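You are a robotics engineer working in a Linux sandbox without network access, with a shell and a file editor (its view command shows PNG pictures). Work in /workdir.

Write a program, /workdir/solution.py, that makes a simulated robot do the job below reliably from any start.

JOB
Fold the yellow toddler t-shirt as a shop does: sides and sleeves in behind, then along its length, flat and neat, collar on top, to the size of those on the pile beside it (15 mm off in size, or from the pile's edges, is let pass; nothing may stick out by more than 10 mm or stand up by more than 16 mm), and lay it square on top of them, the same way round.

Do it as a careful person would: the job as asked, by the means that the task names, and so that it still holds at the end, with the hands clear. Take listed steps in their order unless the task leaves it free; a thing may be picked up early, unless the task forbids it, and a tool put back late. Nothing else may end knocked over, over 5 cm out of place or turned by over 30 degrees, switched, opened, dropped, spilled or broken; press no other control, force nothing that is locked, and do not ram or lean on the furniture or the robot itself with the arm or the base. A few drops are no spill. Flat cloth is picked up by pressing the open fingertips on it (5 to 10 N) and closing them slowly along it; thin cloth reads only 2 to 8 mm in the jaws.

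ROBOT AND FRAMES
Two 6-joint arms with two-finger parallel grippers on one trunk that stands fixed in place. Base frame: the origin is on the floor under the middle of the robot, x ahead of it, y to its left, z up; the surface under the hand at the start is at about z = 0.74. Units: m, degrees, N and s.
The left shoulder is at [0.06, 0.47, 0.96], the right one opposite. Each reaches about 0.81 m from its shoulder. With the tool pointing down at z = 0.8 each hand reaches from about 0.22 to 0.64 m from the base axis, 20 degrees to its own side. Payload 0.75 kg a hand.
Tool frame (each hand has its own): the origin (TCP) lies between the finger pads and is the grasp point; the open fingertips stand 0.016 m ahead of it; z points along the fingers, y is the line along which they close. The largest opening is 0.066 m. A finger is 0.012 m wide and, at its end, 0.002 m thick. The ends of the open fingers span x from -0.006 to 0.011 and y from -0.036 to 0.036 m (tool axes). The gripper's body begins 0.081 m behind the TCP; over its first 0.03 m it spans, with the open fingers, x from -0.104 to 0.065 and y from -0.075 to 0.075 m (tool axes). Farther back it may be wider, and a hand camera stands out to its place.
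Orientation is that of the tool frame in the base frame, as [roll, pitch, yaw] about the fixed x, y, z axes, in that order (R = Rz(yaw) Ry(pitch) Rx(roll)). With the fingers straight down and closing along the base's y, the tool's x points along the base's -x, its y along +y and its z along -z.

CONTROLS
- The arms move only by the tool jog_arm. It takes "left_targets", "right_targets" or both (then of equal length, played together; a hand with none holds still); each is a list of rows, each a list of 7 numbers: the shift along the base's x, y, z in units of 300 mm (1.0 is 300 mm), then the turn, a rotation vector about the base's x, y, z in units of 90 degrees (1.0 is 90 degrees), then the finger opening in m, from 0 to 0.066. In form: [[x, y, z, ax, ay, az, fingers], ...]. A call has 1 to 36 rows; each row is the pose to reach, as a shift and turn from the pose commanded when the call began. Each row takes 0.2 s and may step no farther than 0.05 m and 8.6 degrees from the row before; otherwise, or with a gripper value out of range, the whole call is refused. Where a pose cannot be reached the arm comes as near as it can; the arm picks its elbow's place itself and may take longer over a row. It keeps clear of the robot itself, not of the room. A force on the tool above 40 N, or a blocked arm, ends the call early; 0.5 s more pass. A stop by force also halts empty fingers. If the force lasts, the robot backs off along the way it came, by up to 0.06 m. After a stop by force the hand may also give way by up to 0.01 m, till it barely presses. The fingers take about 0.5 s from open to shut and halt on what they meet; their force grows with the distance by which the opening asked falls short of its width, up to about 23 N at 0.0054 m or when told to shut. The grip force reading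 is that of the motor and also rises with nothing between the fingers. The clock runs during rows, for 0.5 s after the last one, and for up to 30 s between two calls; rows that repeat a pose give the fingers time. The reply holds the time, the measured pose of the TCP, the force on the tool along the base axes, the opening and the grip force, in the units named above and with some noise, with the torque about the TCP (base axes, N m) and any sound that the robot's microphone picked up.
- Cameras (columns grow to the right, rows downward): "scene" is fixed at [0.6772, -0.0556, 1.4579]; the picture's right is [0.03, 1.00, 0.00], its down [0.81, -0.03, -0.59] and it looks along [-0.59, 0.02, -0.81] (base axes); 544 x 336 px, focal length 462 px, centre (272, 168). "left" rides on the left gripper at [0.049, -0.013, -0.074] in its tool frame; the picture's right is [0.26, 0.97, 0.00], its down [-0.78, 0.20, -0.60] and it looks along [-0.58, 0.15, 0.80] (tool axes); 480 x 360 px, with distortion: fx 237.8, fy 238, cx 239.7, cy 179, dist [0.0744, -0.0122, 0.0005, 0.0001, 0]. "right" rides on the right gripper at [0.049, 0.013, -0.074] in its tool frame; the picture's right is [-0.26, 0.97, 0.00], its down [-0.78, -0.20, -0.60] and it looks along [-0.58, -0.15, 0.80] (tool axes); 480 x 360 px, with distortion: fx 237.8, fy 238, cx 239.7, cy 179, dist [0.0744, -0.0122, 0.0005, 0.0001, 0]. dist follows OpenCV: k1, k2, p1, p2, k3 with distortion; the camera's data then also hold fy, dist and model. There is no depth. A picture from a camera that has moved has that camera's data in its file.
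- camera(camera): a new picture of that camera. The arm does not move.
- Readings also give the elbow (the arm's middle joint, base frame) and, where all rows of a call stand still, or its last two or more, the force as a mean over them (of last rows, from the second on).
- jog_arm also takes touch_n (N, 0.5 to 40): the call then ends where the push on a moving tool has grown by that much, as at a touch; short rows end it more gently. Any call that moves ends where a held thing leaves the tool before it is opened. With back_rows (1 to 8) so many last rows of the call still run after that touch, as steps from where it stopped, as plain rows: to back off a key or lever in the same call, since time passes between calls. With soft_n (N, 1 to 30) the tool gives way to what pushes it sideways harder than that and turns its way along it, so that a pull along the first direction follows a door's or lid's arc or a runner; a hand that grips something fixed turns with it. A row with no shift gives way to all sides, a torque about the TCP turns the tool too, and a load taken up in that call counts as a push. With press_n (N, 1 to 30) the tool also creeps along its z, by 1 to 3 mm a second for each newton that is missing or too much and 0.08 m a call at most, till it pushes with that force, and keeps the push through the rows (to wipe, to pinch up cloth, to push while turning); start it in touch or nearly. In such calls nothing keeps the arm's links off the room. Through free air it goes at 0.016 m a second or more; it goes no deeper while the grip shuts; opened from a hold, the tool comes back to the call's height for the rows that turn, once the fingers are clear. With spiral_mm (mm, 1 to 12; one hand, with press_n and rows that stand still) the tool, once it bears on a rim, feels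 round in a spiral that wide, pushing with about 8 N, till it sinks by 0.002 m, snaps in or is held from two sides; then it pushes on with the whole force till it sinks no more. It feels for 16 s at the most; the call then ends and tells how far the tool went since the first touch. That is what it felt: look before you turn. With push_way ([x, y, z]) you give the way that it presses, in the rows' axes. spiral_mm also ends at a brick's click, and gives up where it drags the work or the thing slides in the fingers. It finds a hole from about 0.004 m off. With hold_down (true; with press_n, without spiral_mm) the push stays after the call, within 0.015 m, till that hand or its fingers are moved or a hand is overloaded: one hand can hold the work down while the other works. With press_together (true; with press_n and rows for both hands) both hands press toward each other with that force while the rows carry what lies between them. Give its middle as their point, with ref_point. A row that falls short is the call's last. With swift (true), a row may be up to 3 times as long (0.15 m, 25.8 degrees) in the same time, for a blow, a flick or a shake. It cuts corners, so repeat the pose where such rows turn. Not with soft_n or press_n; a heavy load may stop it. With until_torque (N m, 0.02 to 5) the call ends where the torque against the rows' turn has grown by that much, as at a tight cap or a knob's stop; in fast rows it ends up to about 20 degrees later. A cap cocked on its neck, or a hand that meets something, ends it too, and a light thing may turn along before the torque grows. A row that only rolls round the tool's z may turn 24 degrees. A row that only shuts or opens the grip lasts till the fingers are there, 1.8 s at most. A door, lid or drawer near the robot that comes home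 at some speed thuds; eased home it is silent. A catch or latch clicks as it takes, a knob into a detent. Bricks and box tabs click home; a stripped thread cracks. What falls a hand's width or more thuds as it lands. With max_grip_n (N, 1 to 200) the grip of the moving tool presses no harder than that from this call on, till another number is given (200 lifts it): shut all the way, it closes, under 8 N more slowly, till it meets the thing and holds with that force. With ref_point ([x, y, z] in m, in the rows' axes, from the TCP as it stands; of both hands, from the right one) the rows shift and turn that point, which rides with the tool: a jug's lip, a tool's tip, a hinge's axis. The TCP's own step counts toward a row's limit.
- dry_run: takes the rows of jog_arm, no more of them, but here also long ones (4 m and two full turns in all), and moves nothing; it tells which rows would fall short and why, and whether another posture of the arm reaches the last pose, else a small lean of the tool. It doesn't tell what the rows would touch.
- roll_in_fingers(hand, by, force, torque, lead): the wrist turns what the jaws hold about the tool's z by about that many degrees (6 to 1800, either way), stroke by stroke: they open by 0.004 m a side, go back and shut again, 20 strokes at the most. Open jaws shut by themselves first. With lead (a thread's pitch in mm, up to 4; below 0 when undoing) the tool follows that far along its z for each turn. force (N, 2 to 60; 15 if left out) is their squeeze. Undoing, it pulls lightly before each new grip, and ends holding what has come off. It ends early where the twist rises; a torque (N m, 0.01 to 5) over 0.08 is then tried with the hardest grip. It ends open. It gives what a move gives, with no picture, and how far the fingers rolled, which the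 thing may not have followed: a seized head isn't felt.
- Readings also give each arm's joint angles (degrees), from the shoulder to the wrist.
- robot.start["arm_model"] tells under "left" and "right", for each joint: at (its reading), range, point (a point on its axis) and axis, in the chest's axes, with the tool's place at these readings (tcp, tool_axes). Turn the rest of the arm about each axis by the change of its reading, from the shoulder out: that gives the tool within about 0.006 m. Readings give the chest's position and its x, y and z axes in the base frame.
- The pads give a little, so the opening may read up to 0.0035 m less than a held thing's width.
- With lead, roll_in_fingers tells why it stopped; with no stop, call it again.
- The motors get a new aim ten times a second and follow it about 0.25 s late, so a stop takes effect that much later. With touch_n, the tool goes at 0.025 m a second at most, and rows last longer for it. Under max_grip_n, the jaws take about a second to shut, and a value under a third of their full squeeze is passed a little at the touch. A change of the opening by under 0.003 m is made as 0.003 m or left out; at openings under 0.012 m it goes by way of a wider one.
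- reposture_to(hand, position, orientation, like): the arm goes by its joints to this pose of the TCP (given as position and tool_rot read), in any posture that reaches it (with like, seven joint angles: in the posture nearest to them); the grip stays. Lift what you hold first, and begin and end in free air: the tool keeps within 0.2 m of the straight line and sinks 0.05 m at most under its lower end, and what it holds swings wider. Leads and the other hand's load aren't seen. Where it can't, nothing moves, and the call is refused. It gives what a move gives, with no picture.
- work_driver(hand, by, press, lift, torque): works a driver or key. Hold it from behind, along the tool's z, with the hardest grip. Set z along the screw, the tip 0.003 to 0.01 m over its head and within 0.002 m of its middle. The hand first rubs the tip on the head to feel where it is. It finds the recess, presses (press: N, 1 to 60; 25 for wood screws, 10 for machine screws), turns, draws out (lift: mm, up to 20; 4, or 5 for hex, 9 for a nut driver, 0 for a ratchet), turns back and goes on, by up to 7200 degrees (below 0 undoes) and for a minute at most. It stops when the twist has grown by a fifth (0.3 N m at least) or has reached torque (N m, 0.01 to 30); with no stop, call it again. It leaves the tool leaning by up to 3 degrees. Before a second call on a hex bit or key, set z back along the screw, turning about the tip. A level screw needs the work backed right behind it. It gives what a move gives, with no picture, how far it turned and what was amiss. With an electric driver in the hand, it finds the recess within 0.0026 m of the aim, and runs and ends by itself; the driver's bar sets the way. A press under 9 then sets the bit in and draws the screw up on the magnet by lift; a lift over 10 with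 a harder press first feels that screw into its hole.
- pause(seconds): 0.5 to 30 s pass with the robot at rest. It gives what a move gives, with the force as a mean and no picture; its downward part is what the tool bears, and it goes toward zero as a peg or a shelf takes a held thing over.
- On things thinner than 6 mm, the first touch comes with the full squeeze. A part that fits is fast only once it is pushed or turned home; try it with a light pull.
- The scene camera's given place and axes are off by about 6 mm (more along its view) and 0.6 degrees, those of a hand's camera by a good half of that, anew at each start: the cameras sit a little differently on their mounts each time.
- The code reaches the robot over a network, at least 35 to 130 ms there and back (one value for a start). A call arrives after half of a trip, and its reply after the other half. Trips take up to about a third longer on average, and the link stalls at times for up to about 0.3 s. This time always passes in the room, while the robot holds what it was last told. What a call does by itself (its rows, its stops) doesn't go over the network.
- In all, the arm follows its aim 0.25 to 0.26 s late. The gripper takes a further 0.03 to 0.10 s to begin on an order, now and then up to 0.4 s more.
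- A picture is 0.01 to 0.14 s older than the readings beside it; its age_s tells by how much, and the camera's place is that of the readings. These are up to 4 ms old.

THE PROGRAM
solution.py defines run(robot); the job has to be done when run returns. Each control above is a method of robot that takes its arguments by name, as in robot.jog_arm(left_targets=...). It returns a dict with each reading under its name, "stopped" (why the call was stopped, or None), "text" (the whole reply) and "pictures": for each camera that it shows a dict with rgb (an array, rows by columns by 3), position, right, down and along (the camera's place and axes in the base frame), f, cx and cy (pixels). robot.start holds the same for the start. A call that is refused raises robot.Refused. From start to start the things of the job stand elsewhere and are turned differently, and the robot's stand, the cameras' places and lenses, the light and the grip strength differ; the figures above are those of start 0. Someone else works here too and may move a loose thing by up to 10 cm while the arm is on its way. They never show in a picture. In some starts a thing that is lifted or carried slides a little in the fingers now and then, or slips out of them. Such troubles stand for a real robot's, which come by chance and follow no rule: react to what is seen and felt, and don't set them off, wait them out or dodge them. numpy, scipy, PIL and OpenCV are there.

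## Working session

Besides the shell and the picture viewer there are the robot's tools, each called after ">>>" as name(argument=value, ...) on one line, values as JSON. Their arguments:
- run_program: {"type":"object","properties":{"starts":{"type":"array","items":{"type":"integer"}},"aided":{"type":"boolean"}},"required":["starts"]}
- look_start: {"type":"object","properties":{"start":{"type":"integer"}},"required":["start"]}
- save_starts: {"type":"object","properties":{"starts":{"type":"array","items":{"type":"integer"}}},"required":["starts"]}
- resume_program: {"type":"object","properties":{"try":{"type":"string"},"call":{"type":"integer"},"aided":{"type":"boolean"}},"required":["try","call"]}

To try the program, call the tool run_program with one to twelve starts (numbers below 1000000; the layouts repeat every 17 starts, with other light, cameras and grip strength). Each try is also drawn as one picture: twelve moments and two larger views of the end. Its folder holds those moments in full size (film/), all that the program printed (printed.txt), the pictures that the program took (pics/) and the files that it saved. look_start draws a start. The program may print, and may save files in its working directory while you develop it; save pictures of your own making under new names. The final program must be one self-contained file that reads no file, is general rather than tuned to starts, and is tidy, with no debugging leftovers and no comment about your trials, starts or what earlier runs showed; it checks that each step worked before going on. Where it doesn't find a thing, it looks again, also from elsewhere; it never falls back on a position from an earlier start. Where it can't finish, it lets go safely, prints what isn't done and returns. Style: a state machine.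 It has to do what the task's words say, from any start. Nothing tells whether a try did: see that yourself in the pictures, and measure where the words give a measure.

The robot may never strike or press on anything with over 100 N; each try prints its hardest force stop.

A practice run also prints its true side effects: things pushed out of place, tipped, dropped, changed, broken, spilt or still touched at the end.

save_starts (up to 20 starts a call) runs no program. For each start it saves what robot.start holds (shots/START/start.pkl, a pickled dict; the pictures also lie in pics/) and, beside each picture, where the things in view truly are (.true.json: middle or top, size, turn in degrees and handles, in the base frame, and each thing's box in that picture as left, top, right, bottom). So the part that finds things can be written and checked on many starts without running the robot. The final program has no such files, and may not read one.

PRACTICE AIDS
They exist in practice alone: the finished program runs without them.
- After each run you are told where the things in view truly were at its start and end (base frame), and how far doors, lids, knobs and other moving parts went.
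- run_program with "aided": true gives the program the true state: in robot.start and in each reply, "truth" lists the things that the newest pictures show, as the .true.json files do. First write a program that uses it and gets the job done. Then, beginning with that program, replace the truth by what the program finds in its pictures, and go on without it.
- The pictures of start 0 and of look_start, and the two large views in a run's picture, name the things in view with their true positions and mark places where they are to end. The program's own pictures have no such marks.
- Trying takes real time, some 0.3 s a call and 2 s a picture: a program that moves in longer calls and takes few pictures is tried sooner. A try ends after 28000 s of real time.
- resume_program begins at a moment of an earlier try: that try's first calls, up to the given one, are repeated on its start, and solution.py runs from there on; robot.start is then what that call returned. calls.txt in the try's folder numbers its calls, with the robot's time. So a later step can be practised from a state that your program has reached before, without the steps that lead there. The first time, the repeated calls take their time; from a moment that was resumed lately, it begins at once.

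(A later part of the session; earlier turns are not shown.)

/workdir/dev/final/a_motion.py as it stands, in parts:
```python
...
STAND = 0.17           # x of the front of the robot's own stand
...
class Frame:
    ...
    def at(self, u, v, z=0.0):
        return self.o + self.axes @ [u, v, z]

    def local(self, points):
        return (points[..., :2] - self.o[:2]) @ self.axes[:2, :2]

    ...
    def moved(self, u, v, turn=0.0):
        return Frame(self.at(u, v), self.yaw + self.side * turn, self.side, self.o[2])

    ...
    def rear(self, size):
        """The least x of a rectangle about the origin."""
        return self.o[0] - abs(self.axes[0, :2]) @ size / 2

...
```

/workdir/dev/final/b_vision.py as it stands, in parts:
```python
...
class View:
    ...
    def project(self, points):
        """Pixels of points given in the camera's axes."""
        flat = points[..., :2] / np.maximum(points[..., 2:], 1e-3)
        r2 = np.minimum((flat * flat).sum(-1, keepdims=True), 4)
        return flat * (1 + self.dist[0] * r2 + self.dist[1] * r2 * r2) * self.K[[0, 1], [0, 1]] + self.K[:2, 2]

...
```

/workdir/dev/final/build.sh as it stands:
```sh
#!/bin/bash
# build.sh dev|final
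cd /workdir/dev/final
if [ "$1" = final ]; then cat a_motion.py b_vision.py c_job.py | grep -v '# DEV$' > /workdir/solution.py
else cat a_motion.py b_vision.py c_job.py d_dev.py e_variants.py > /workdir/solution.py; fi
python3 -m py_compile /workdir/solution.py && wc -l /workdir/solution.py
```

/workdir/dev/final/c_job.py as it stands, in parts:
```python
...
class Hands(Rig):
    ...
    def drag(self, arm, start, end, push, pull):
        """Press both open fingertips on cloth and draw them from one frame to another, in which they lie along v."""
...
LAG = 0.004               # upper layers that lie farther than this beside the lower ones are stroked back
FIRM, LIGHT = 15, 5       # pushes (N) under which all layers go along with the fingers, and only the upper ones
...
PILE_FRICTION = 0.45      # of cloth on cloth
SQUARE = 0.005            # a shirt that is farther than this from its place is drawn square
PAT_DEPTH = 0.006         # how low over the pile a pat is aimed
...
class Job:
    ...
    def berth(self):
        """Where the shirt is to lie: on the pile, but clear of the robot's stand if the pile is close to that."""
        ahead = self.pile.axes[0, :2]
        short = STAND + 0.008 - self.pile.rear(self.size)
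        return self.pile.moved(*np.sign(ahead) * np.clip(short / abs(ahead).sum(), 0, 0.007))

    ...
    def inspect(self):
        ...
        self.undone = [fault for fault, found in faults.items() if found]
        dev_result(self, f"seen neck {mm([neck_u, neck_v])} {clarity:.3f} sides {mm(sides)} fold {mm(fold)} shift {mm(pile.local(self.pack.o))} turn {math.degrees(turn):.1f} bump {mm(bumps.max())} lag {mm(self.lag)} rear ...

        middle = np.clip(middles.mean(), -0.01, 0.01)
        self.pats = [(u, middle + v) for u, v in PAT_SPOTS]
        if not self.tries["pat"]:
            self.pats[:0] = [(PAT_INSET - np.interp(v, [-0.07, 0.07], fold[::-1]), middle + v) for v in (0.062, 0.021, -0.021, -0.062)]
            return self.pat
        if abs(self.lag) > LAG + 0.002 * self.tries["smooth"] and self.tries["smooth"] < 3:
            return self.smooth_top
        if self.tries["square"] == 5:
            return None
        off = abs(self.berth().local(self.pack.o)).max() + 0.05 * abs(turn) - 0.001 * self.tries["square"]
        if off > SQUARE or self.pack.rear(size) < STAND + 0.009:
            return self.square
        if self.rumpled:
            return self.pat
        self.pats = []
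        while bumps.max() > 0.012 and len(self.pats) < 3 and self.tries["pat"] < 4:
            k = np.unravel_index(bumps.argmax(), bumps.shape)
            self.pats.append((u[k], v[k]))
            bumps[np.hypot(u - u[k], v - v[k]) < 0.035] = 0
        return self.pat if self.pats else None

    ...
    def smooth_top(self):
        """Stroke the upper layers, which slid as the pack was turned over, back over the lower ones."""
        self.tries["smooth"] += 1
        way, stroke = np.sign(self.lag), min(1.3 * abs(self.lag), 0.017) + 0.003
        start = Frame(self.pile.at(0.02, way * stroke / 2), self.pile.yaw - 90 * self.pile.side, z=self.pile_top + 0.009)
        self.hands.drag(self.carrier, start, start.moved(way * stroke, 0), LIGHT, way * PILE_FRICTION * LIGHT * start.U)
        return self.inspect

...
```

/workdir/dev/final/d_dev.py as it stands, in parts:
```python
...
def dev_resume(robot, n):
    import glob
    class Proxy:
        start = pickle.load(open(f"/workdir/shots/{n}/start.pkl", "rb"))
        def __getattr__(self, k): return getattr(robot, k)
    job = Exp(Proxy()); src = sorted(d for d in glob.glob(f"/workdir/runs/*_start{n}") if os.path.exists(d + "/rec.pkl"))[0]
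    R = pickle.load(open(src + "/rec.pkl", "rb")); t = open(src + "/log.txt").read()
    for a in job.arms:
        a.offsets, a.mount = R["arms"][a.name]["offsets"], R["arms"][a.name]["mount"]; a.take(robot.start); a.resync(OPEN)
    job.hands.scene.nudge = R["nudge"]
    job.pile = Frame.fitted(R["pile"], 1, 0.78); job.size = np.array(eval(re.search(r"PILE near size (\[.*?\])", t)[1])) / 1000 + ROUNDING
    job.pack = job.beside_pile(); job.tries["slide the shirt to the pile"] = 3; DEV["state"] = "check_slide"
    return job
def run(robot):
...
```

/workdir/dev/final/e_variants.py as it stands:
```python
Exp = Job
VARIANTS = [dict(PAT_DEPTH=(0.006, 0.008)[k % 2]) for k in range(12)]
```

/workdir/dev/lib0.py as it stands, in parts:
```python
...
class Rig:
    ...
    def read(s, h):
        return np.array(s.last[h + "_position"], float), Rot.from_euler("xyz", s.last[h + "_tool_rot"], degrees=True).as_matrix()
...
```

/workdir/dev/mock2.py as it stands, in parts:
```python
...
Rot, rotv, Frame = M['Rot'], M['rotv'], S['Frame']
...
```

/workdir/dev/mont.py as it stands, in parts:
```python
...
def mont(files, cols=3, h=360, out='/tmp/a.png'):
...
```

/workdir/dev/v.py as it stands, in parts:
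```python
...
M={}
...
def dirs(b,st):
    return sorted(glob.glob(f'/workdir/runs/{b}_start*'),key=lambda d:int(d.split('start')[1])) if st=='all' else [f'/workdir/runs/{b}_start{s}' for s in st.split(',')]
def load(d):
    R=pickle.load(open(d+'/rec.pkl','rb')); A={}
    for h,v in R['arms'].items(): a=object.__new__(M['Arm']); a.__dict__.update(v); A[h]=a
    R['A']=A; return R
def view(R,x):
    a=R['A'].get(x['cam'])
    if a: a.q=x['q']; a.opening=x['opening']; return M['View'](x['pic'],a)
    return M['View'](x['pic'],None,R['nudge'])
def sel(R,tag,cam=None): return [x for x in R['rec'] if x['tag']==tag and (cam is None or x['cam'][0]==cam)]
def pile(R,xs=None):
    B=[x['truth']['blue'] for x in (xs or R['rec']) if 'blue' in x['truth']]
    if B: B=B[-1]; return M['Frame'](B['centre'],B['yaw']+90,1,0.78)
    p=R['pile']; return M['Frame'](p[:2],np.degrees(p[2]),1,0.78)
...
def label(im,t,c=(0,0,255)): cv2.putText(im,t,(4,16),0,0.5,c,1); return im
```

```bash
cd /workdir/dev/final; python3 - <<'E'
s=open('c_job.py').read()
s=s.replace('''        if abs(self.lag) > LAG + 0.002 * self.tries["smooth"] and self.tries["smooth"] < 3:
            return self.smooth_top
        if self.tries["square"] == 5:
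            return None
        off = abs(self.berth().local(self.pack.o)).max() + 0.05 * abs(turn) - 0.001 * self.tries["square"]
        if off > SQUARE or self.pack.rear(size) < STAND + 0.009:
            return self.square
''','''        if self.lag > LAG + 0.003 * self.tries["smooth"] and self.tries["smooth"] < 2:
            return self.smooth_top
        off = abs(self.berth().local(self.pack.o)).max() + 0.05 * abs(turn) - 0.002 * self.tries["square"]
        if (off > SQUARE or self.pack.rear(size) < STAND + 0.009) and self.tries["square"] < 3:
            return self.square
''')
s=s.replace('''        way, stroke = np.sign(self.lag), min(1.3 * abs(self.lag), 0.017) + 0.003
        start = Frame(self.pile.at(0.02, way * stroke / 2), self.pile.yaw - 90 * self.pile.side, z=self.pile_top + 0.009)
        self.hands.drag(self.carrier, start, start.moved(way * stroke, 0), LIGHT, way * PILE_FRICTION * LIGHT * start.U)
''','''        stroke = min(1.3 * self.lag, 0.017) + 0.003
        start = Frame(self.pile.at(0.02, stroke / 2), self.pile.yaw - 90 * self.pile.side, z=self.pile_top + 0.009)
        self.hands.drag(self.carrier, start, start.moved(stroke, 0), LIGHT, PILE_FRICTION * LIGHT * start.U)
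''')
s=s.replace("SQUARE = 0.005 ","SQUARE = 0.006 ")
open('c_job.py','w').write(s)
d=open('d_dev.py').read()
d=d.replace('''DEV["state"] = "check_slide"\n''','''DEV["state"] = "check_slide"; job.pat = lambda: None\n''')
open('d_dev.py','w').write(d)
E
printf '\n\nExp = Job\nVARIANTS = [dict()]\n' > e_variants.py; ./build.sh dev; cd ..; sed -n 1,200p mock2.py | head -80; time python3 mock2.py 8 2>&1 | tail -5; grep -A14 "== draw_flush" /tmp/mock/start8/log.txt | cut -c1-200
```

```text
1504 /workdir/solution.py
"""Ideal robot with a scripted, textured scene: python3 mock2.py START [faults...]"""
import sys, os, pickle, json, glob, math
import numpy as np, cv2
n = int(sys.argv[1]); faults = list(sys.argv[2:]); os.makedirs(f'/tmp/mock/start{n}', exist_ok=True); os.chdir(f'/tmp/mock/start{n}')
if os.path.exists('log.txt'): os.remove('log.txt')
S = {}; exec(open('/workdir/solution.py').read(), S)
M = {}; exec(open('/workdir/dev/lib1.py').read() + open('/workdir/dev/see2.py').read(), M); M['LOG'] = lambda x: None
Rot, rotv, Frame = M['Rot'], M['rotv'], S['Frame']
TEX = {k: cv2.imread(f'/workdir/dev/tex_{k}.png')[..., ::-1].astype(np.float32) for k in ('blue', 'yellow')}
noise = cv2.GaussianBlur(np.random.default_rng(0).normal(size=(294, 294)).astype(np.float32), (0, 0), 1.2)[..., None]
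def fault(name):
    if name in faults: faults.remove(name); print('FAULT', name); return True
def stack():
    f, out, job = sys._getframe(), [], None
    while f:
        out.append(f.f_code.co_name)
        if isinstance(f.f_locals.get('self'), S['Job']): job = f.f_locals['self']
        f = f.f_back
    return out, job
class Robot:
    class Refused(Exception): pass
    def __init__(s):
        d = pickle.load(open(f'/workdir/shots/{n % 17}/start.pkl', 'rb')); T = {}
        for f in glob.glob(f'/workdir/shots/{n % 17}/pics/*.true.json'):
            for t in json.load(open(f))['things']: T[t['name']] = t
        s.start = d; s.now = {k: v for k, v in d.items() if k != 'pictures'}
        s.arms = {h: M['Arm'](h, d) for h in ('left', 'right')}; s.t = 0; s.T = T
        s.cmd = {h: (a.read_p, a.read_R) for h, a in s.arms.items()}; s.q = {h: a.q for h, a in s.arms.items()}; s.cam = {}
        for h, a in s.arms.items():
            p = d['pictures'][h]; s.cam[h] = (a.read_R.T @ (p['position'] - a.read_p), a.read_R.T @ np.array([p['right'], p['down'], p['along']]).T)
        F = M['true_frame'](T['yellow toddler t-shirt']); s.F = Frame(F.o, F.yaw); s.folds = [(), ()]; s.pack = None; s.laid = s.lifted = False
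        B = PILES[n % 17]; s.P = Frame(B[:2], B[2])
        for c in d['pictures']: d['pictures'][c] = s.camera(c)['pictures'][c]
    def jog_arm(s, left_targets=None, right_targets=None, **kw):
        names, job = stack(); stop = None
        for h, rows in (('left', left_targets), ('right', right_targets)):
            if rows is None: continue
            assert 1 <= len(rows) <= 36; p0, R0 = s.cmd[h]; a = s.arms[h]; k = len(rows)
            for r in rows:
                p, R = p0 + 0.3 * np.array(r[:3]), rotv(np.array(r[3:6]) * math.pi / 2) @ R0
                assert np.linalg.norm(p - s.cmd[h][0]) <= 0.05 and np.linalg.norm(M['logm'](R @ s.cmd[h][1].T)) <= math.radians(8.6) and 0 <= r[6] <= 0.066
                s.cmd[h] = p, R; s.q[h], e = a.ik(p, R, s.q[h]); s.bad = getattr(s, 'bad', 0) + (e > 0.003)
                if e > 0.003 and s.bad < 4: print('unreachable', h, p.round(3), np.degrees(s.q[h]).round(), names[2:5])
            q = s.q[h] + a.SAG * a.fk(s.q[h])[3]; p, R = a.fk(q)[:2]; o = max(rows[-1][6], 0.006 if 'take_pack' in names or 'turn_over' in names else 0.002)
            if 'take_pack' in names and 'pinch' in names and 'go' not in names and fault('half'): o = 0.003
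            if 'pinch' in names and 'go' not in names and fault('empty'): o = 0.0
            if 'swing' in names and fault('slip'): o = 0.0; stop = 'left'; s.slipped = True
            if 'fold_length' in names and len(rows) > 9 and rows[-1][6] == 0 and 'pinch' not in names and fault('pull'): o = 0.0; s.slipped = True
            s.now.update({h + '_position': p.tolist(), h + '_tool_rot': Rot.from_matrix(R).as_euler('xyz', degrees=True).tolist(), h + '_opening': o, h + '_joint angles': np.insert(np.degrees(q), 2, 0).tolist()})
        if 'stage' in names and 'hover' not in names: s.F = Frame([0.282, 0], 0)
        if 'take_side' in names and fault('moved'): s.F = s.F.moved(0.05, 0.08, 10)
        if 'let_go' in names and rows_open(left_targets, right_targets):
            if getattr(s, 'slipped', 0): s.slipped = False
            elif 'fold_sleeve' in names and not fault('spring'): s.folds[left_targets is None] = (0.088, 0.09)
            elif 'fold_length' in names: s.pack = s.F.moved(0.21, 0)
            elif 'turn_over' in names: s.laid = not fault('lost')
            s.lifted = False
        if 'slide' in names and 'hover' not in names:
            if fault('pile'): s.P = s.P.moved(-0.03, -0.06, 5)
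            s.pack = s.P.moved(0.003, 0.193)
        if 'take_pack' in names and 'pinch' not in names and 'unpinch' not in names and 'aim' not in names and 'let_go' not in names: s.lifted = not fault('thin')
        s.t += 0.2 * k + 0.6
        return dict(s.now, clock=round(s.t, 1), stopped=stop, text='', pictures={})
    def dry_run(s, **kw): return dict(text='every row is in reach')
    def camera(s, camera):
        p = dict(s.start['pictures'][camera])
        if camera != 'scene':
            t, R = np.array(s.now[camera + '_position']), Rot.from_euler('xyz', s.now[camera + '_tool_rot'], degrees=True).as_matrix()
            c, Q = t + R @ s.cam[camera][0], R @ s.cam[camera][1]
            p.update(position=c, right=Q[:, 0], down=Q[:, 1], along=Q[:, 2])
        v = M['View'](p); im = np.full_like(p['rgb'], 220)
        dense = lambda P: np.concatenate([np.linspace(a, b, 10) for a, b in zip(P, np.roll(P, -1, 0))])
        def mask(F, poly, z):
            m = np.zeros(im.shape[:2], np.uint8); cv2.fillPoly(m, [(v.pixels(dense(np.array([F.at(u, w, z) for u, w in poly]))) * 8).astype(np.int32)], 1, shift=3); return m > 0
        def paint(name, poly, z):
            m = mask(s.P, poly, z)
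            if not m.any(): return
            uv = s.P.local(v.hit(v.rays(np.argwhere(m)[:, ::-1]), 0.74 + z)); ij = np.clip((0.14 - uv) * 1050, 0, 292)
            import scipy.ndimage as ndi
            tex = TEX[name] * (1 + 0.12 * noise)
Giving up: could not find the folded shirt
Not done: the shirt is not on the pile.
done, sim time 347.2 unused []
== draw_flush
[117 draw_flush] t=155.4 
    l tip=[0.3547, -0.0899, 1.0212] err=[-0.7, -4.0, 1.2] rerr=[1.3, -2.0, 0.7] F=[0.4, -0.1, -0.1] o=0.066 g=0.0 q=[57, 42, 35, 17, 77, -41]
[118 draw_flush] t=157.0 
    r tip=[0.2829, -0.4428, 0.8089] err=[3.1, -0.7, -1.1] rerr=[-0.2, -0.5, 0.5] F=[0.0, 0.2, -1.0] o=0.002 g=0.0 q=[-35, 8, 155, 67, 49, -69]
[119 draw_flush.steer] t=158.0 
    r tip=[0.2799, -0.4422, 0.809] err=[0.1, -0.0, -1.0] rerr=[-0.2, -0.5, -0.0] F=[0.0, 0.2, -1.0] o=0.002 g=0.0 q=[-36, 7, 156, 68, 49, -69]
    FOLLOW [0, -4] 0.1 77/95
    TRAIL 0 0
    RESULT held lean 45.0 end -61 o 0.002 0.0020 over 0
[121 draw_flush] t=161.2 
    l tip=[0.3995, 0.2508, 0.9253] err=[-0.5, 0.8, 5.3] rerr=[1.5, -0.5, 1.0] F=[0.4, -0.1, -0.1] o=0.066 g=0.0 q=[34, 12, 97, -2, 71, 35]
[122 draw_flush] t=162.4 
    r tip=[0.2835, -0.4458, 0.7989] err=[4.7, -1.9, -1.1] rerr=[-0.3, -0.6, 0.2] F=[0.0, 0.2, -1.0] o=0.002 g=0.0 q=[-36, 11, 155, 70, 48, -73]
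== release
--
== draw_flush
[169 draw_flush] t=214.4 
    l tip=[0.3547, -0.0899, 1.0212] err=[-0.7, -4.0, 1.2] rerr=[1.3, -2.0, 0.7] F=[0.4, -0.1, -0.1] o=0.066 g=0.0 q=[57, 42, 35, 17, 77, -41]
[170 draw_flush] t=216.0 
    r tip=[0.2831, -0.4405, 0.8088] err=[2.4, -0.2, -1.2] rerr=[-0.1, -0.4, 0.5] F=[0.0, 0.2, -1.0] o=0.002 g=0.0 q=[-35, 8, 156, 68, 49, -69]
    FOLLOW [0, -3] 0.1 83/96
    TRAIL 0 0
    RESULT held lean 45.0 end -59 o 0.002 0.0020 over 0
[172 draw_flush] t=219.2 
    l tip=[0.3995, 0.2508, 0.9253] err=[-0.5, 0.8, 5.3] rerr=[1.5, -0.5, 1.0] F=[0.4, -0.1, -0.1] o=0.066 g=0.0 q=[34, 12, 97, -2, 71, 35]
[173 draw_flush] t=220.4 
    r tip=[0.2837, -0.4434, 0.7988] err=[3.9, -1.3, -1.2] rerr=[-0.2, -0.5, 0.2] F=[0.0, 0.2, -1.0] o=0.002 g=0.0 q=[-35, 11, 155, 70, 48, -73]
== release
[174 release.let_go] t=221.4 
    r tip=[0.283, -0.4479, 0.8007] err=[5.2, -2.2, 0.0] rerr=[-0.4, -0.7, 0.2] F=[0.0, 0.2, -1.0] o=0.02 g=0.0 q=[-37, 10, 155, 69, 49, -72]
--
== draw_flush
[220 draw_flush] t=272.4 
    l tip=[0.3547, -0.0899, 1.0212] err=[-0.7, -4.0, 1.2] rerr=[1.3, -2.0, 0.7] F=[0.4, -0.1, -0.1] o=0.066 g=0.0 q=[57, 42, 35, 17, 77, -41]
[221 draw_flush] t=274.0 
    r tip=[0.2835, -0.4383, 0.8087] err=[1.8, 0.3, -1.3] rerr=[-0.0, -0.3, 0.5] F=[0.0, 0.2, -1.0] o=0.002 g=0.0 q=[-34, 8, 156, 69, 49, -69]
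    FOLLOW [0, -4] 0.0 81/95
    TRAIL 0 0
    RESULT held lean 45.0 end -57 o 0.002 0.0020 over 0
[223 draw_flush] t=277.2 
    l tip=[0.3995, 0.2508, 0.9253] err=[-0.5, 0.8, 5.3] rerr=[1.5, -0.5, 1.0] F=[0.4, -0.1, -0.1] o=0.066 g=0.0 q=[34, 12, 97, -2, 71, 35]
[224 draw_flush] t=278.4 
    r tip=[0.284, -0.4411, 0.7987] err=[3.3, -0.8, -1.3] rerr=[-0.2, -0.5, 0.2] F=[0.0, 0.2, -1.0] o=0.002 g=0.0 q=[-35, 11, 156, 71, 48, -73]
== release
[225 release.let_go] t=279.4 
    r tip=[0.2833, -0.4455, 0.8006] err=[4.5, -1.6, -0.0] rerr=[-0.3, -0.6, 0.2] F=[0.0, 0.2, -1.0] o=0.02 g=0.0 q=[-36, 10, 155, 69, 49, -72]
--
== draw_flush
[271 draw_flush] t=330.4 
    l tip=[0.3547, -0.0899, 1.0212] err=[-0.7, -4.0, 1.2] rerr=[1.3, -2.0, 0.7] F=[0.4, -0.1, -0.1] o=0.066 g=0.0 q=[57, 42, 35, 17, 77, -41]
[272 draw_flush] t=332.0 
    r tip=[0.2838, -0.4362, 0.8086] err=[1.3, 0.7, -1.4] rerr=[0.0, -0.2, 0.5] F=[0.0, 0.2, -1.0] o=0.002 g=0.0 q=[-34, 8, 156, 69, 49, -69]
    FOLLOW [0, -4] 0.0 80/95
    TRAIL 0 0
    RESULT held lean 45.0 end -55 o 0.002 0.0020 over 0
[274 draw_flush] t=335.2 
    l tip=[0.3995, 0.2508, 0.9253] err=[-0.5, 0.8, 5.3] rerr=[1.5, -0.5, 1.0] F=[0.4, -0.1, -0.1] o=0.066 g=0.0 q=[34, 12, 97, -2, 71, 35]
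[275 draw_flush] t=336.4 
    r tip=[0.2843, -0.4389, 0.7987] err=[2.7, -0.3, -1.3] rerr=[-0.1, -0.4, 0.2] F=[0.0, 0.2, -1.0] o=0.002 g=0.0 q=[-34, 11, 156, 71, 48, -73]
== release
[276 release.let_go] t=337.4 
    r tip=[0.2835, -0.4432, 0.8006] err=[3.8, -1.1, -0.1] rerr=[-0.2, -0.5, 0.2] F=[0.0, 0.2, -1.0] o=0.02 g=0.0 q=[-35, 10, 155, 70, 48, -72]
real	0m16.440s
user	0m16.683s
sys	0m0.262s
```

```bash
cd /workdir/dev; sed -i "s/0.006 if 'take_pack' in names or 'turn_over' in names else/0.006 if {'take_pack', 'turn_over', 'draw_flush'} \& set(names) else/; s/elif 'turn_over' in names: s.laid/elif 'release' in names: s.laid/" mock2.py; python3 mock2.py 8 2>&1 | tail -3
```

```text
The shirt lies folded on the pile.
done, sim time 287.4 unused []
```

>>> resume_program(try="021_start2303", call=119, aided=true)

```text
start 2303: the program ran to its end; ended at 229 s after 42 calls; force stops 0; side effects: none; picture: runs/023_start2303/film.png
truly, at the start (base frame, m): yellow toddler t-shirt middle [0.421, 0.048, 0.742], its own corners (two of the hem, then the upper outer ends) [[0.266, -0.153, 0.742], [0.182, 0.136, 0.743], [0.453, 0.298, 0.743], [0.582, -0.145, 0.743]], the middle of its top edge [0.594, 0.099, 0.742], 100% lying open; folded blue t-shirt middle [0.298, -0.39, 0.77], turned -118.0 degrees; folded green t-shirt middle [0.295, -0.398, 0.75], turned -121.0 degrees
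truly, at the end (base frame, m): yellow toddler t-shirt middle [0.287, -0.394, 0.792], its own corners (two of the hem, then the upper outer ends) [[0.391, -0.384, 0.79], [0.348, -0.457, 0.79], [0.318, -0.37, 0.791], [0.293, -0.44, 0.795]], the middle of its top edge [0.377, -0.438, 0.786], 30% lying open; folded blue t-shirt middle [0.298, -0.391, 0.77], turned -118.0 degrees; folded green t-shirt middle [0.295, -0.398, 0.75], turned -121.0 degrees
Not done: the shirt sticks out over the pile.
```

```bash
cd /workdir/dev; ls /workdir/runs | tail -3; grep -v "^    [rl] tip" /workdir/runs/023_start2303/log.txt | cut -c1-330; python3 - <<'E'
from v import *
R=load('/workdir/runs/023_start2303'); xs=sel(R,'draw_flush','l')
mont([x['pic']['rgb'][::-1,::-1,::-1].copy() for x in xs],2,540)
E
```

```text
021_start2414
021_start2447
023_start2303
{}
== check_slide
[1 check_slide] t=180.2 
[3 check_slide] t=181.4 
[5 check_slide] t=182.9 
[7 check_slide] t=184.1 
    PACK [-10, 6] 1.2 size [197, 180] 205/254 top 35 c [-10, -6, 11] box [[-88, 87, 13], [-92, -95, 7], [78, -96, 31], [86, 80, 3]] neck [93, 2, 2] own [[78, -50, 6], [76, 34, 6], [7, -45, 5], [12, 39, 12]]
    PILE near size [189, 172] 402 err [-1, 2] 0.1 true [ 0.298 -0.39 ] -28.0
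    SLID [0, 0] -0.3 top 35 c [-4, 5, 11] box [[-82, 98, 13], [-86, -83, 7], [83, -85, 31], [92, 91, 3]] neck [98, 13, 2] own [[84, -39, 6], [82, 45, 6], [12, -34, 5], [18, 51, 12]]
== take_pack
    DRY every row is in reach
[10 take_pack.aim.hover] t=188.1 
    HOVER inside 1.00 outside 0.00
[12 take_pack.pinch] t=190.4 
[13 take_pack.pinch] t=193.5 
    PINCH [('right', 0.0076, [-3, -5, -4], 0.0082)]
[14 take_pack] t=195.9 
    LIFTED 0.0067 0.0071 left 0.00 u 2 scoop 8
== turn_over
    DRY every row is in reach
[17 turn_over] t=198.6 
[18 turn_over] t=201.5 
== draw_flush
[19 draw_flush] t=204.7 
[20 draw_flush] t=206.4 
    FOLLOW [0, 0] 0.0 0/0
    TRAIL 42 [108, 109, 112, 117, 122]
    RESULT held lean 45.0 end -63 o 0.0065 0.0068 over 22
    TRUE top 82 c [-7, 24, 16] box [[-96, 105, -3], [-65, -46, 69], [81, -62, 9], [86, 110, 2]] neck [91, 22, 4] own [[81, 76, 8], [73, -8, 10], [8, 59, 11], [16, -15, 18]] pile [ 0.298 -0.39 ] -28.0 mine [-1, 2]
[22 draw_flush] t=207.9 
    FOLLOW [0, 0] 0.0 0/0
    TRAIL 43 [105, 108, 110, 111, 113]
    RESULT held lean 45.0 end -75 o 0.0065 0.0069 over 20
    TRUE top 76 c [-7, 12, 17] box [[-99, 94, 10], [-69, -65, 60], [83, -73, 8], [84, 99, 15]] neck [92, 13, 6] own [[79, 66, 11], [75, -18, 10], [8, 46, 11], [18, -27, 19]] pile [ 0.298 -0.391] -28.0 mine [-1, 3]
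[24 draw_flush] t=209.3 
    FOLLOW [0, 0] 0.0 0/0
    TRAIL 39 [89, 92, 95, 96, 96]
    RESULT held lean 45.0 end -87 o 0.0065 0.0069 over 5
    TRUE top 75 c [-8, -1, 17] box [[-98, 80, 12], [-70, -79, 59], [83, -85, 8], [76, 95, 8]] neck [92, 0, 6] own [[78, 53, 11], [75, -30, 10], [8, 32, 11], [18, -40, 19]] pile [ 0.298 -0.391] -28.0 mine [-1, 3]
[26 draw_flush] t=210.8 
    FOLLOW [0, 0] 0.0 0/0
    TRAIL 39 [85, 88, 91, 92, 92]
    RESULT held lean 45.0 end -92 o 0.0065 0.0068 over 1
    TRUE top 74 c [-7, -5, 17] box [[-98, 76, 12], [-69, -83, 58], [84, -89, 8], [76, 91, 8]] neck [92, -4, 7] own [[79, 50, 11], [75, -34, 10], [8, 29, 11], [18, -44, 19]] pile [ 0.298 -0.391] -28.0 mine [-1, 3]
[28 draw_flush] t=214.3 
[29 draw_flush] t=215.5 
== release
[30 release.let_go] t=216.6 
[31 release.let_go] t=217.8 right hand out of reach, approached as far as the arm can: row 2 (row 2: the arm would meet the robot's body; short by 0.01 m and 0.0 degrees)
== inspect
[32 inspect] t=219.2 right hand out of reach, approached as far as the arm can: row 1 (row 1: the arm would meet the robot's body; short by 0.009 m and 4.0 degrees)
[34 inspect] t=222.4 
[36 inspect] t=223.7 
[38 inspect] t=225.0 
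[40 inspect] t=226.2 
    FOLLOW [2, -4] -0.1 22/37
    RESULT seen neck [94, -3] 0.030 sides [[85, 90], [105, 101]] fold [101, 85] shift [6, -8] turn 4.5 bump 11 lag 1 rear 171 ['the shirt sticks out over the pile']
    TRUE top 42 c [-8, -8, 12] box [[-99, 75, 12], [-81, -102, 28], [83, -90, 25], [76, 90, 9]] neck [92, -4, 6] own [[79, 50, 10], [75, -35, 10], [8, 28, 11], [19, -46, 15]] pile [ 0.298 -0.391] -28.0 mine [-1, 3]
== <lambda>
[42 retire] t=228.5 
UNDONE ['the shirt sticks out over the pile']
```

View /tmp/a.png

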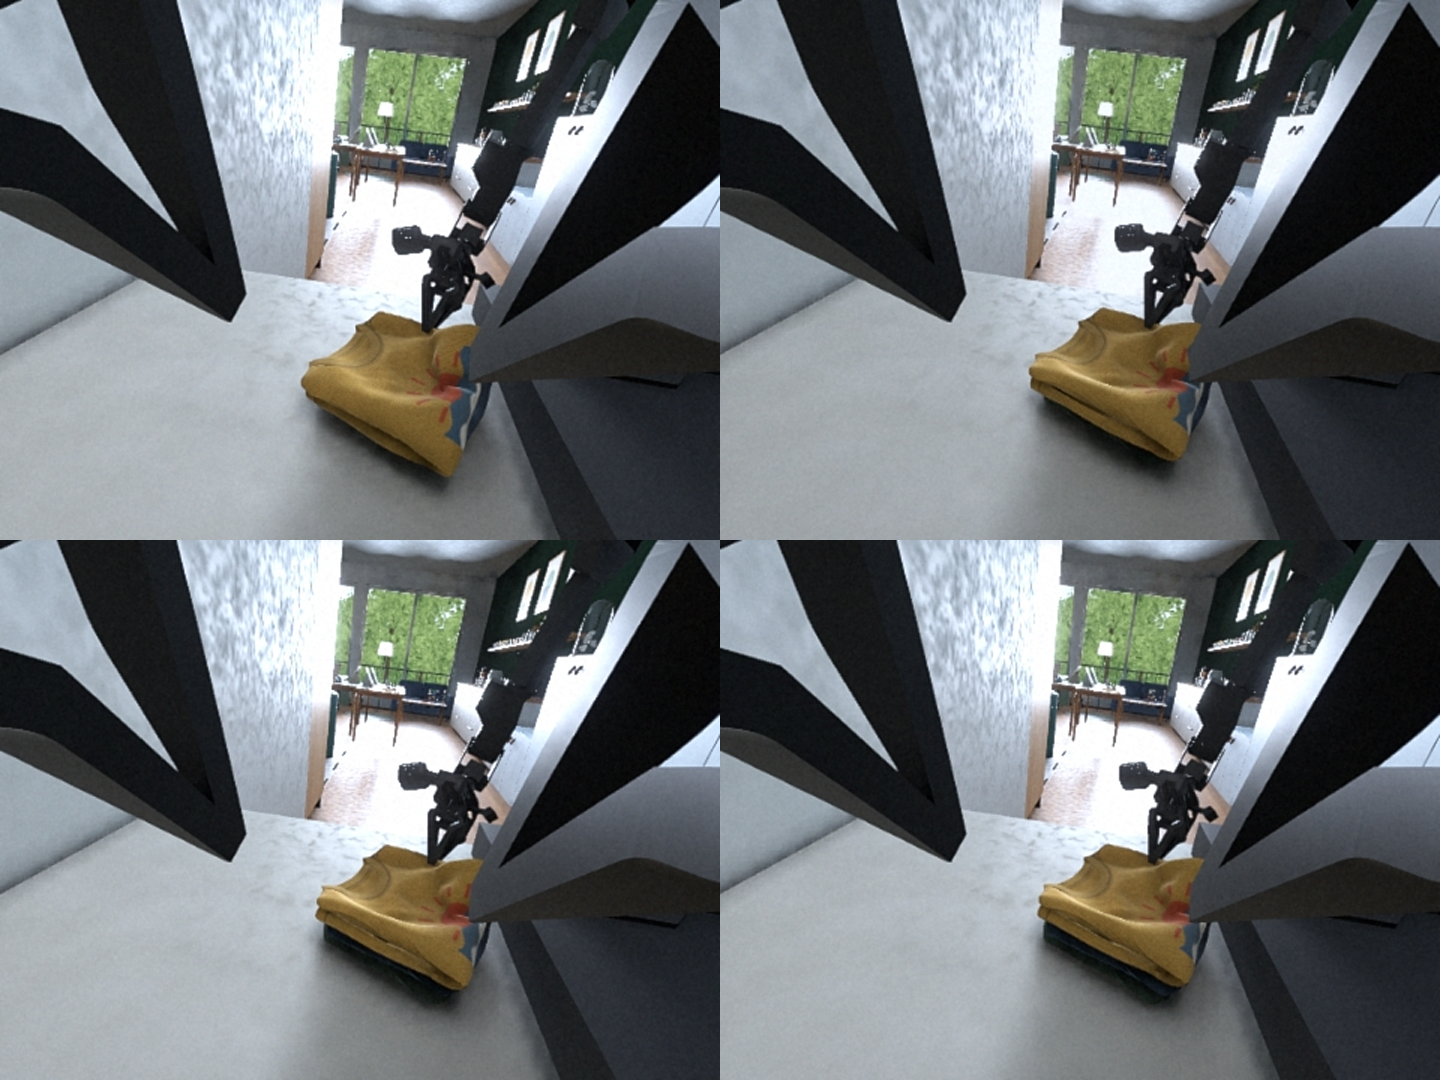

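```bash
cd /workdir/dev; python3 - <<'E'
from v import *
ims=[]
def crop(R,x,F,g=1):
    w=view(R,x); px=w.project((F.at(0,0,-0.01)-w.c)@w.rot).astype(int)
    im=np.clip(w.rgb**g*215,0,255).astype(np.uint8)[...,::-1].copy()
    big=cv2.resize(im,None,fx=3,fy=3,interpolation=cv2.INTER_CUBIC)
    for c in cv2.findContours(w.blue.astype(np.uint8),0,1)[0]:
        for p in c[::3,0]: cv2.circle(big,(int(p[0]*3+1),int(p[1]*3+1)),1,(0,0,255),-1)
    big=np.pad(big,((400,400),(400,400),(0,0)))
    return big[px[1]*3+400-130:px[1]*3+400+130,px[0]*3+400-190:px[0]*3+400+190][::-1,::-1].copy()
R=load('/workdir/runs/023_start2303'); ims.append(crop(R,sel(R,'draw_flush','l')[-1],pile(R),0.5))
for d in dirs('021','all')[:11]:
    R=load(d); xs=sel(R,'survey.find_shirt','l')
    ims.append(label(crop(R,xs[2],pile(R,R['rec'][:20])),d[-4:]))
mont(ims,4,260)
E
```

```text
(no output)
```

View /tmp/a.png

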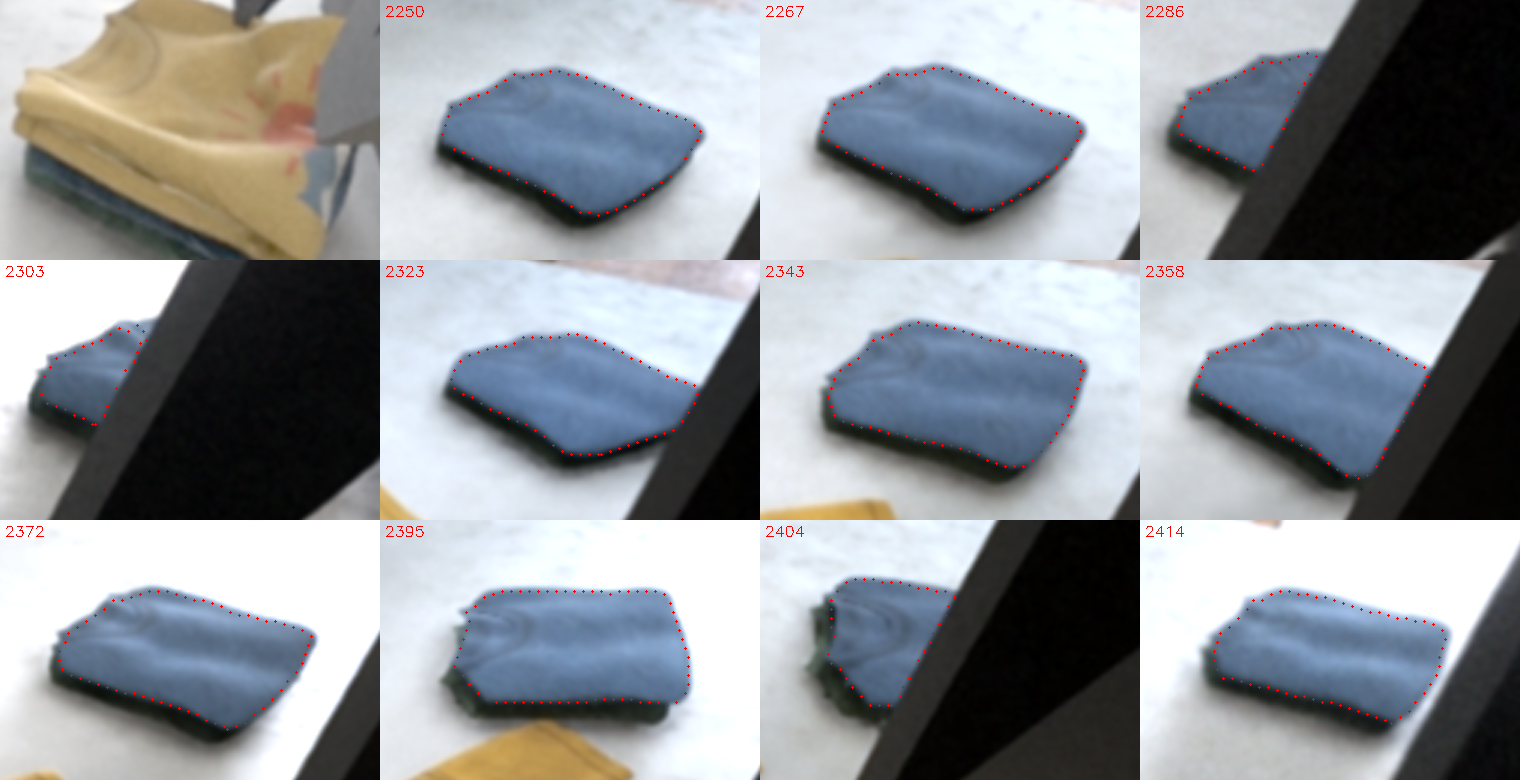

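```bash
cd /workdir/dev; sed -n 262,278p final/c_job.py; python3 - <<'E'
from v import *
out=[]
for d in dirs('020','all')+dirs('021','all'):
    R=load(d); xs=sel(R,'survey.find_shirt','l'); F=pile(R,R['rec'][:20]); w=view(R,xs[2])
    e=M['near'](M['blue_edges']([w],.78),F.o,.2); u,v=F.local(e).T; o=e[:,2:]@F.V[:2]
    a=v[(o>.8)&(abs(u)<.07)]; b=v[(o<-.8)&(abs(u)<.07)]
    t=open(d+'/log.txt').read(); P=re.findall(r'PILE (\w+) size \[(\d+), (\d+)\] \d+ err \[(\S+), (\S+)\] (\S+)',t)
    print(d[-4:],int(d[-4:])%17,len(a),len(b),np.round(1000*np.median(a)) if len(a)>3 else None,np.round(1000*np.median(b)) if len(b)>3 else None,[(p[0][0],int(p[4]),p[5]) for p in P])
E
```

```text
    def find_pile(self, arms):
        """Look out to the side of these arms for the pile."""
        for x, y, z, yaw in ((0.40, 0.33, 1.05, 90), (0.42, 0.20, 1.08, 70), (0.36, 0.40, 1.05, 45)):
            for arm in arms:
                parked = Pose(np.array([0.40, -0.25 * arm.side, 0.92]), attitude(0))
                self.hands.go({arm: Pose(np.array([x, arm.side * y, z]), attitude(arm.side * yaw, -5)), self.hands.other(arm): parked})
                views = [self.hands.see(arm)]
                middle, area = largest_patch(views, "blue", self.pile_top - 0.01)
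                if area > 0.5 * self.size.prod():
                    fit, good = fit_pile(blue_edges(views, self.pile_top), middle)
                    if len(good) > 80:
                        self.carrier, self.pile = arm, Frame.fitted(fit, -arm.side, self.pile_top)
                        dev_pile(self, "far", fit, good)  # DEV
                        return
        raise GiveUp("the pile is not to be seen")

2048 8 14 4 88.0 -76.0 [('f', 1, '0.9'), ('n', 1, '0.1'), ('f', 1, '0.6'), ('n', 0, '-0.4')]
2068 11 9 11 88.0 -75.0 [('f', -5, '0.2'), ('n', -3, '0.0'), ('f', -5, '0.5'), ('n', -5, '-0.2')]
2080 6 21 23 84.0 -83.0 [('f', 3, '-0.3'), ('n', 2, '0.4'), ('f', 4, '-0.1'), ('n', 4, '0.0')]
2105 14 18 26 77.0 -84.0 [('f', -2, '-0.1'), ('n', -2, '0.1'), ('f', -3, '-0.1'), ('n', -4, '-0.2')]
2113 5 27 25 82.0 -82.0 [('f', 0, '0.4'), ('n', 0, '-0.2'), ('f', -1, '0.6'), ('n', -1, '-0.4')]
2126 1 2 25 None -77.0 [('f', 2, '-0.1'), ('n', 2, '-0.3'), ('f', 1, '-0.0'), ('n', 1, '-0.7')]
2144 2 17 13 87.0 -77.0 [('f', 2, '0.6'), ('n', 3, '0.2'), ('f', 2, '0.9'), ('n', 3, '-0.1')]
2167 8 1 0 None None [('f', 0, '0.8'), ('n', 0, '0.1'), ('f', 0, '0.8'), ('n', -1, '-0.2')]
2185 9 26 25 83.0 -82.0 [('f', 5, '1.1'), ('n', 5, '0.7'), ('f', 5, '0.8'), ('n', 5, '0.2')]
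2205 12 1 0 None None [('f', -1, '0.3'), ('n', 0, '-0.0'), ('f', -1, '0.4'), ('n', -1, '-0.2'), ('n', -1, '-0.2'), ('n', -1, '-0.3'), ('n', -1, '-0.2')]
2221 11 17 19 77.0 -86.0 [('f', -3, '0.4'), ('n', -1, '0.1'), ('f', -3, '0.3'), ('n', -2, '-0.3'), ('n', -2, '-0.5'), ('n', -2, '-0.2')]
2242 15 25 25 72.0 -88.0 [('f', 0, '-0.2'), ('n', 1, '-0.2'), ('f', -1, '0.2'), ('n', -2, '-0.4')]
2250 6 22 23 87.0 -78.0 [('f', 4, '0.1'), ('n', 3, '0.5'), ('f', 5, '0.2'), ('n', 5, '0.2')]
2267 6 21 23 86.0 -81.0 [('f', 3, '-0.0'), ('n', 4, '0.7'), ('f', 5, '0.1'), ('n', 5, '0.3')]
2286 8 2 0 None None [('f', 1, '1.0'), ('n', 0, '0.0'), ('f', 0, '0.8'), ('n', -1, '-0.4'), ('n', -1, '-0.4')]
2303 8 1 0 None None [('f', 3, '1.1'), ('n', 2, '0.4'), ('f', 4, '1.1'), ('n', 3, '0.1'), ('n', 3, '0.1')]
2323 11 18 20 80.0 -84.0 [('f', -4, '0.2'), ('n', -4, '0.0'), ('f', -5, '0.4'), ('n', -5, '-0.3')]
2343 14 24 26 78.0 -88.0 [('f', 0, '-0.2'), ('n', 0, '0.3'), ('f', -1, '-0.2'), ('n', -2, '-0.2')]
2358 12 22 16 81.0 -83.0 [('f', -3, '0.1'), ('n', -4, '-0.1'), ('f', -3, '0.0'), ('n', -4, '-0.5')]
2372 9 26 25 86.0 -73.0 [('f', 5, '1.2'), ('n', 4, '0.7'), ('f', 5, '1.1'), ('n', 5, '0.3'), ('n', 5, '0.3')]
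2395 15 24 25 74.0 -87.0 [('f', -1, '-0.6'), ('n', 1, '-0.4'), ('f', -3, '0.4'), ('n', -4, '0.1')]
2404 7 1 15 None -83.0 [('f', 0, '0.4'), ('n', 1, '0.6'), ('f', -1, '0.3'), ('n', 0, '-0.0')]
2414 0 27 25 85.0 -80.0 [('f', 0, '1.2'), ('n', -1, '0.4'), ('f', -1, '0.9'), ('n', -1, '-0.2')]
2447 16 11 27 88.0 -87.0 [('f', 6, '0.4'), ('n', 5, '-0.1'), ('f', 5, '0.4'), ('n', 4, '-0.5')]
```

```bash
grep -A22 "^\[28 draw" /workdir/runs/023_start2303/log.txt | cut -c1-220; grep -h "out of reach" /workdir/runs/02[01]_*/log.txt | cut -c1-200 | sed 's/\[[0-9]* /[/; s/t=[0-9.]*//' | sort | uniq -c | sort -rn | head -20
```

```text
[28 draw_flush] t=214.3 
    l tip=[0.3966, 0.2513, 0.9191] err=[-1.4, 0.5, 0.3] rerr=[0.1, -0.2, -0.0] F=[3.0, -1.5, 0.0] o=0.0659 g=0.0 q=[33, 12, 99, 2, 68, 35]
[29 draw_flush] t=215.5 
    r tip=[0.2676, -0.4693, 0.8019] err=[1.7, -0.1, 1.9] rerr=[0.2, 0.2, -0.0] F=[-1.1, 2.9, 1.3] o=0.0065 g=4.3 q=[-45, 11, 155, 59, 50, -69]
== release
[30 release.let_go] t=216.6 
    r tip=[0.265, -0.4729, 0.8017] err=[1.0, -0.1, 1.1] rerr=[0.2, 0.1, -0.1] F=[-0.1, 0.8, -2.1] o=0.0195 g=0.2 q=[-46, 11, 155, 58, 50, -69]
[31 release.let_go] t=217.8 right hand out of reach, approached as far as the arm can: row 2 (row 2: the arm would meet the robot's body; short by 0.01 m and 0.0 degrees)
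    r tip=[0.2562, -0.4923, 0.8064] err=[13.6, 21.1, -61.6] rerr=[0.4, 0.1, -0.1] F=[-0.3, 0.4, -2.3] o=0.0195 g=0.0 q=[-52, 10, 153, 52, 53, -68]
== inspect
[32 inspect] t=219.2 right hand out of reach, approached as far as the arm can: row 1 (row 1: the arm would meet the robot's body; short by 0.009 m and 4.0 degrees)
    r tip=[0.2586, -0.4959, 0.8133] err=[-19.8, -17.2, -156.7] rerr=[1.7, -49.0, 76.8] F=[1.0, -1.4, -2.2] o=0.0235 g=0.1 q=[-52, 7, 153, 52, 53, -63]
[34 inspect] t=222.4 
    r tip=[0.2704, -0.4175, 0.9676] err=[-0.5, 0.6, -2.4] rerr=[0.1, 0.8, 0.0] F=[-2.3, -0.7, -1.5] o=0.0659 g=0.1 q=[3, -30, 134, 10, 70, 121]
[36 inspect] t=223.7 
    r tip=[0.3365, -0.4176, 0.969] err=[-1.4, 2.0, -1.0] rerr=[0.2, 1.0, 0.1] F=[-1.5, 0.1, -0.5] o=0.0659 g=0.1 q=[3, -17, 123, 10, 68, 119]
[38 inspect] t=225.0 
    r tip=[0.3035, -0.3574, 0.9724] err=[-0.1, -1.2, 2.4] rerr=[0.2, 0.1, -0.1] F=[3.1, 0.2, 0.0] o=0.0659 g=0.2 q=[18, -22, 127, 8, 66, 135]
[40 inspect] t=226.2 
    r tip=[0.3604, -0.3512, 0.9687] err=[-1.4, 1.9, -1.3] rerr=[0.1, 0.6, -0.0] F=[-2.2, -0.1, -0.9] o=0.0659 g=0.0 q=[15, -10, 117, 9, 65, 132]
    FOLLOW [2, -4] -0.1 22/37
    RESULT seen neck [94, -3] 0.030 sides [[85, 90], [105, 101]] fold [101, 85] shift [6, -8] turn 4.5 bump 11 lag 1 rear 171 ['the shirt sticks out over the pile']
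    TRUE top 42 c [-8, -8, 12] box [[-99, 75, 12], [-81, -102, 28], [83, -90, 25], [76, 90, 9]] neck [92, -4, 6] own [[79, 50, 10], [75, -35, 10], [8, 28, 11], [19, -46, 15]] pile [ 0.298 -0.391] -28.0 mine [-1, 3]
      1 [square.drag]  right hand out of reach, approached as far as the arm can: row 4 (row 4: joint 6 at its end (1 is at the shoulder); short by 0.025 m and 1.0 degrees)
      1 [square.drag]  right hand out of reach, approached as far as the arm can: row 3 (row 3: joint 6 at its end (1 is at the shoulder); short by 0.007 m and 1.0 degrees)
      1 [square.drag]  right hand out of reach, approached as far as the arm can: row 2 (row 2: joint 6 at its end (1 is at the shoulder); short by 0.006 m and 1.0 degrees)
      1 [square.drag]  right hand out of reach, approached as far as the arm can: row 1 (row 1: joint 6 at its end (1 is at the shoulder); short by 0.014 m and 9.0 degrees)
      1 [square.drag]  right hand out of reach, approached as far as the arm can: row 1 (row 1: joint 6 at its end (1 is at the shoulder); short by 0.012 m and 8.0 degrees)
```

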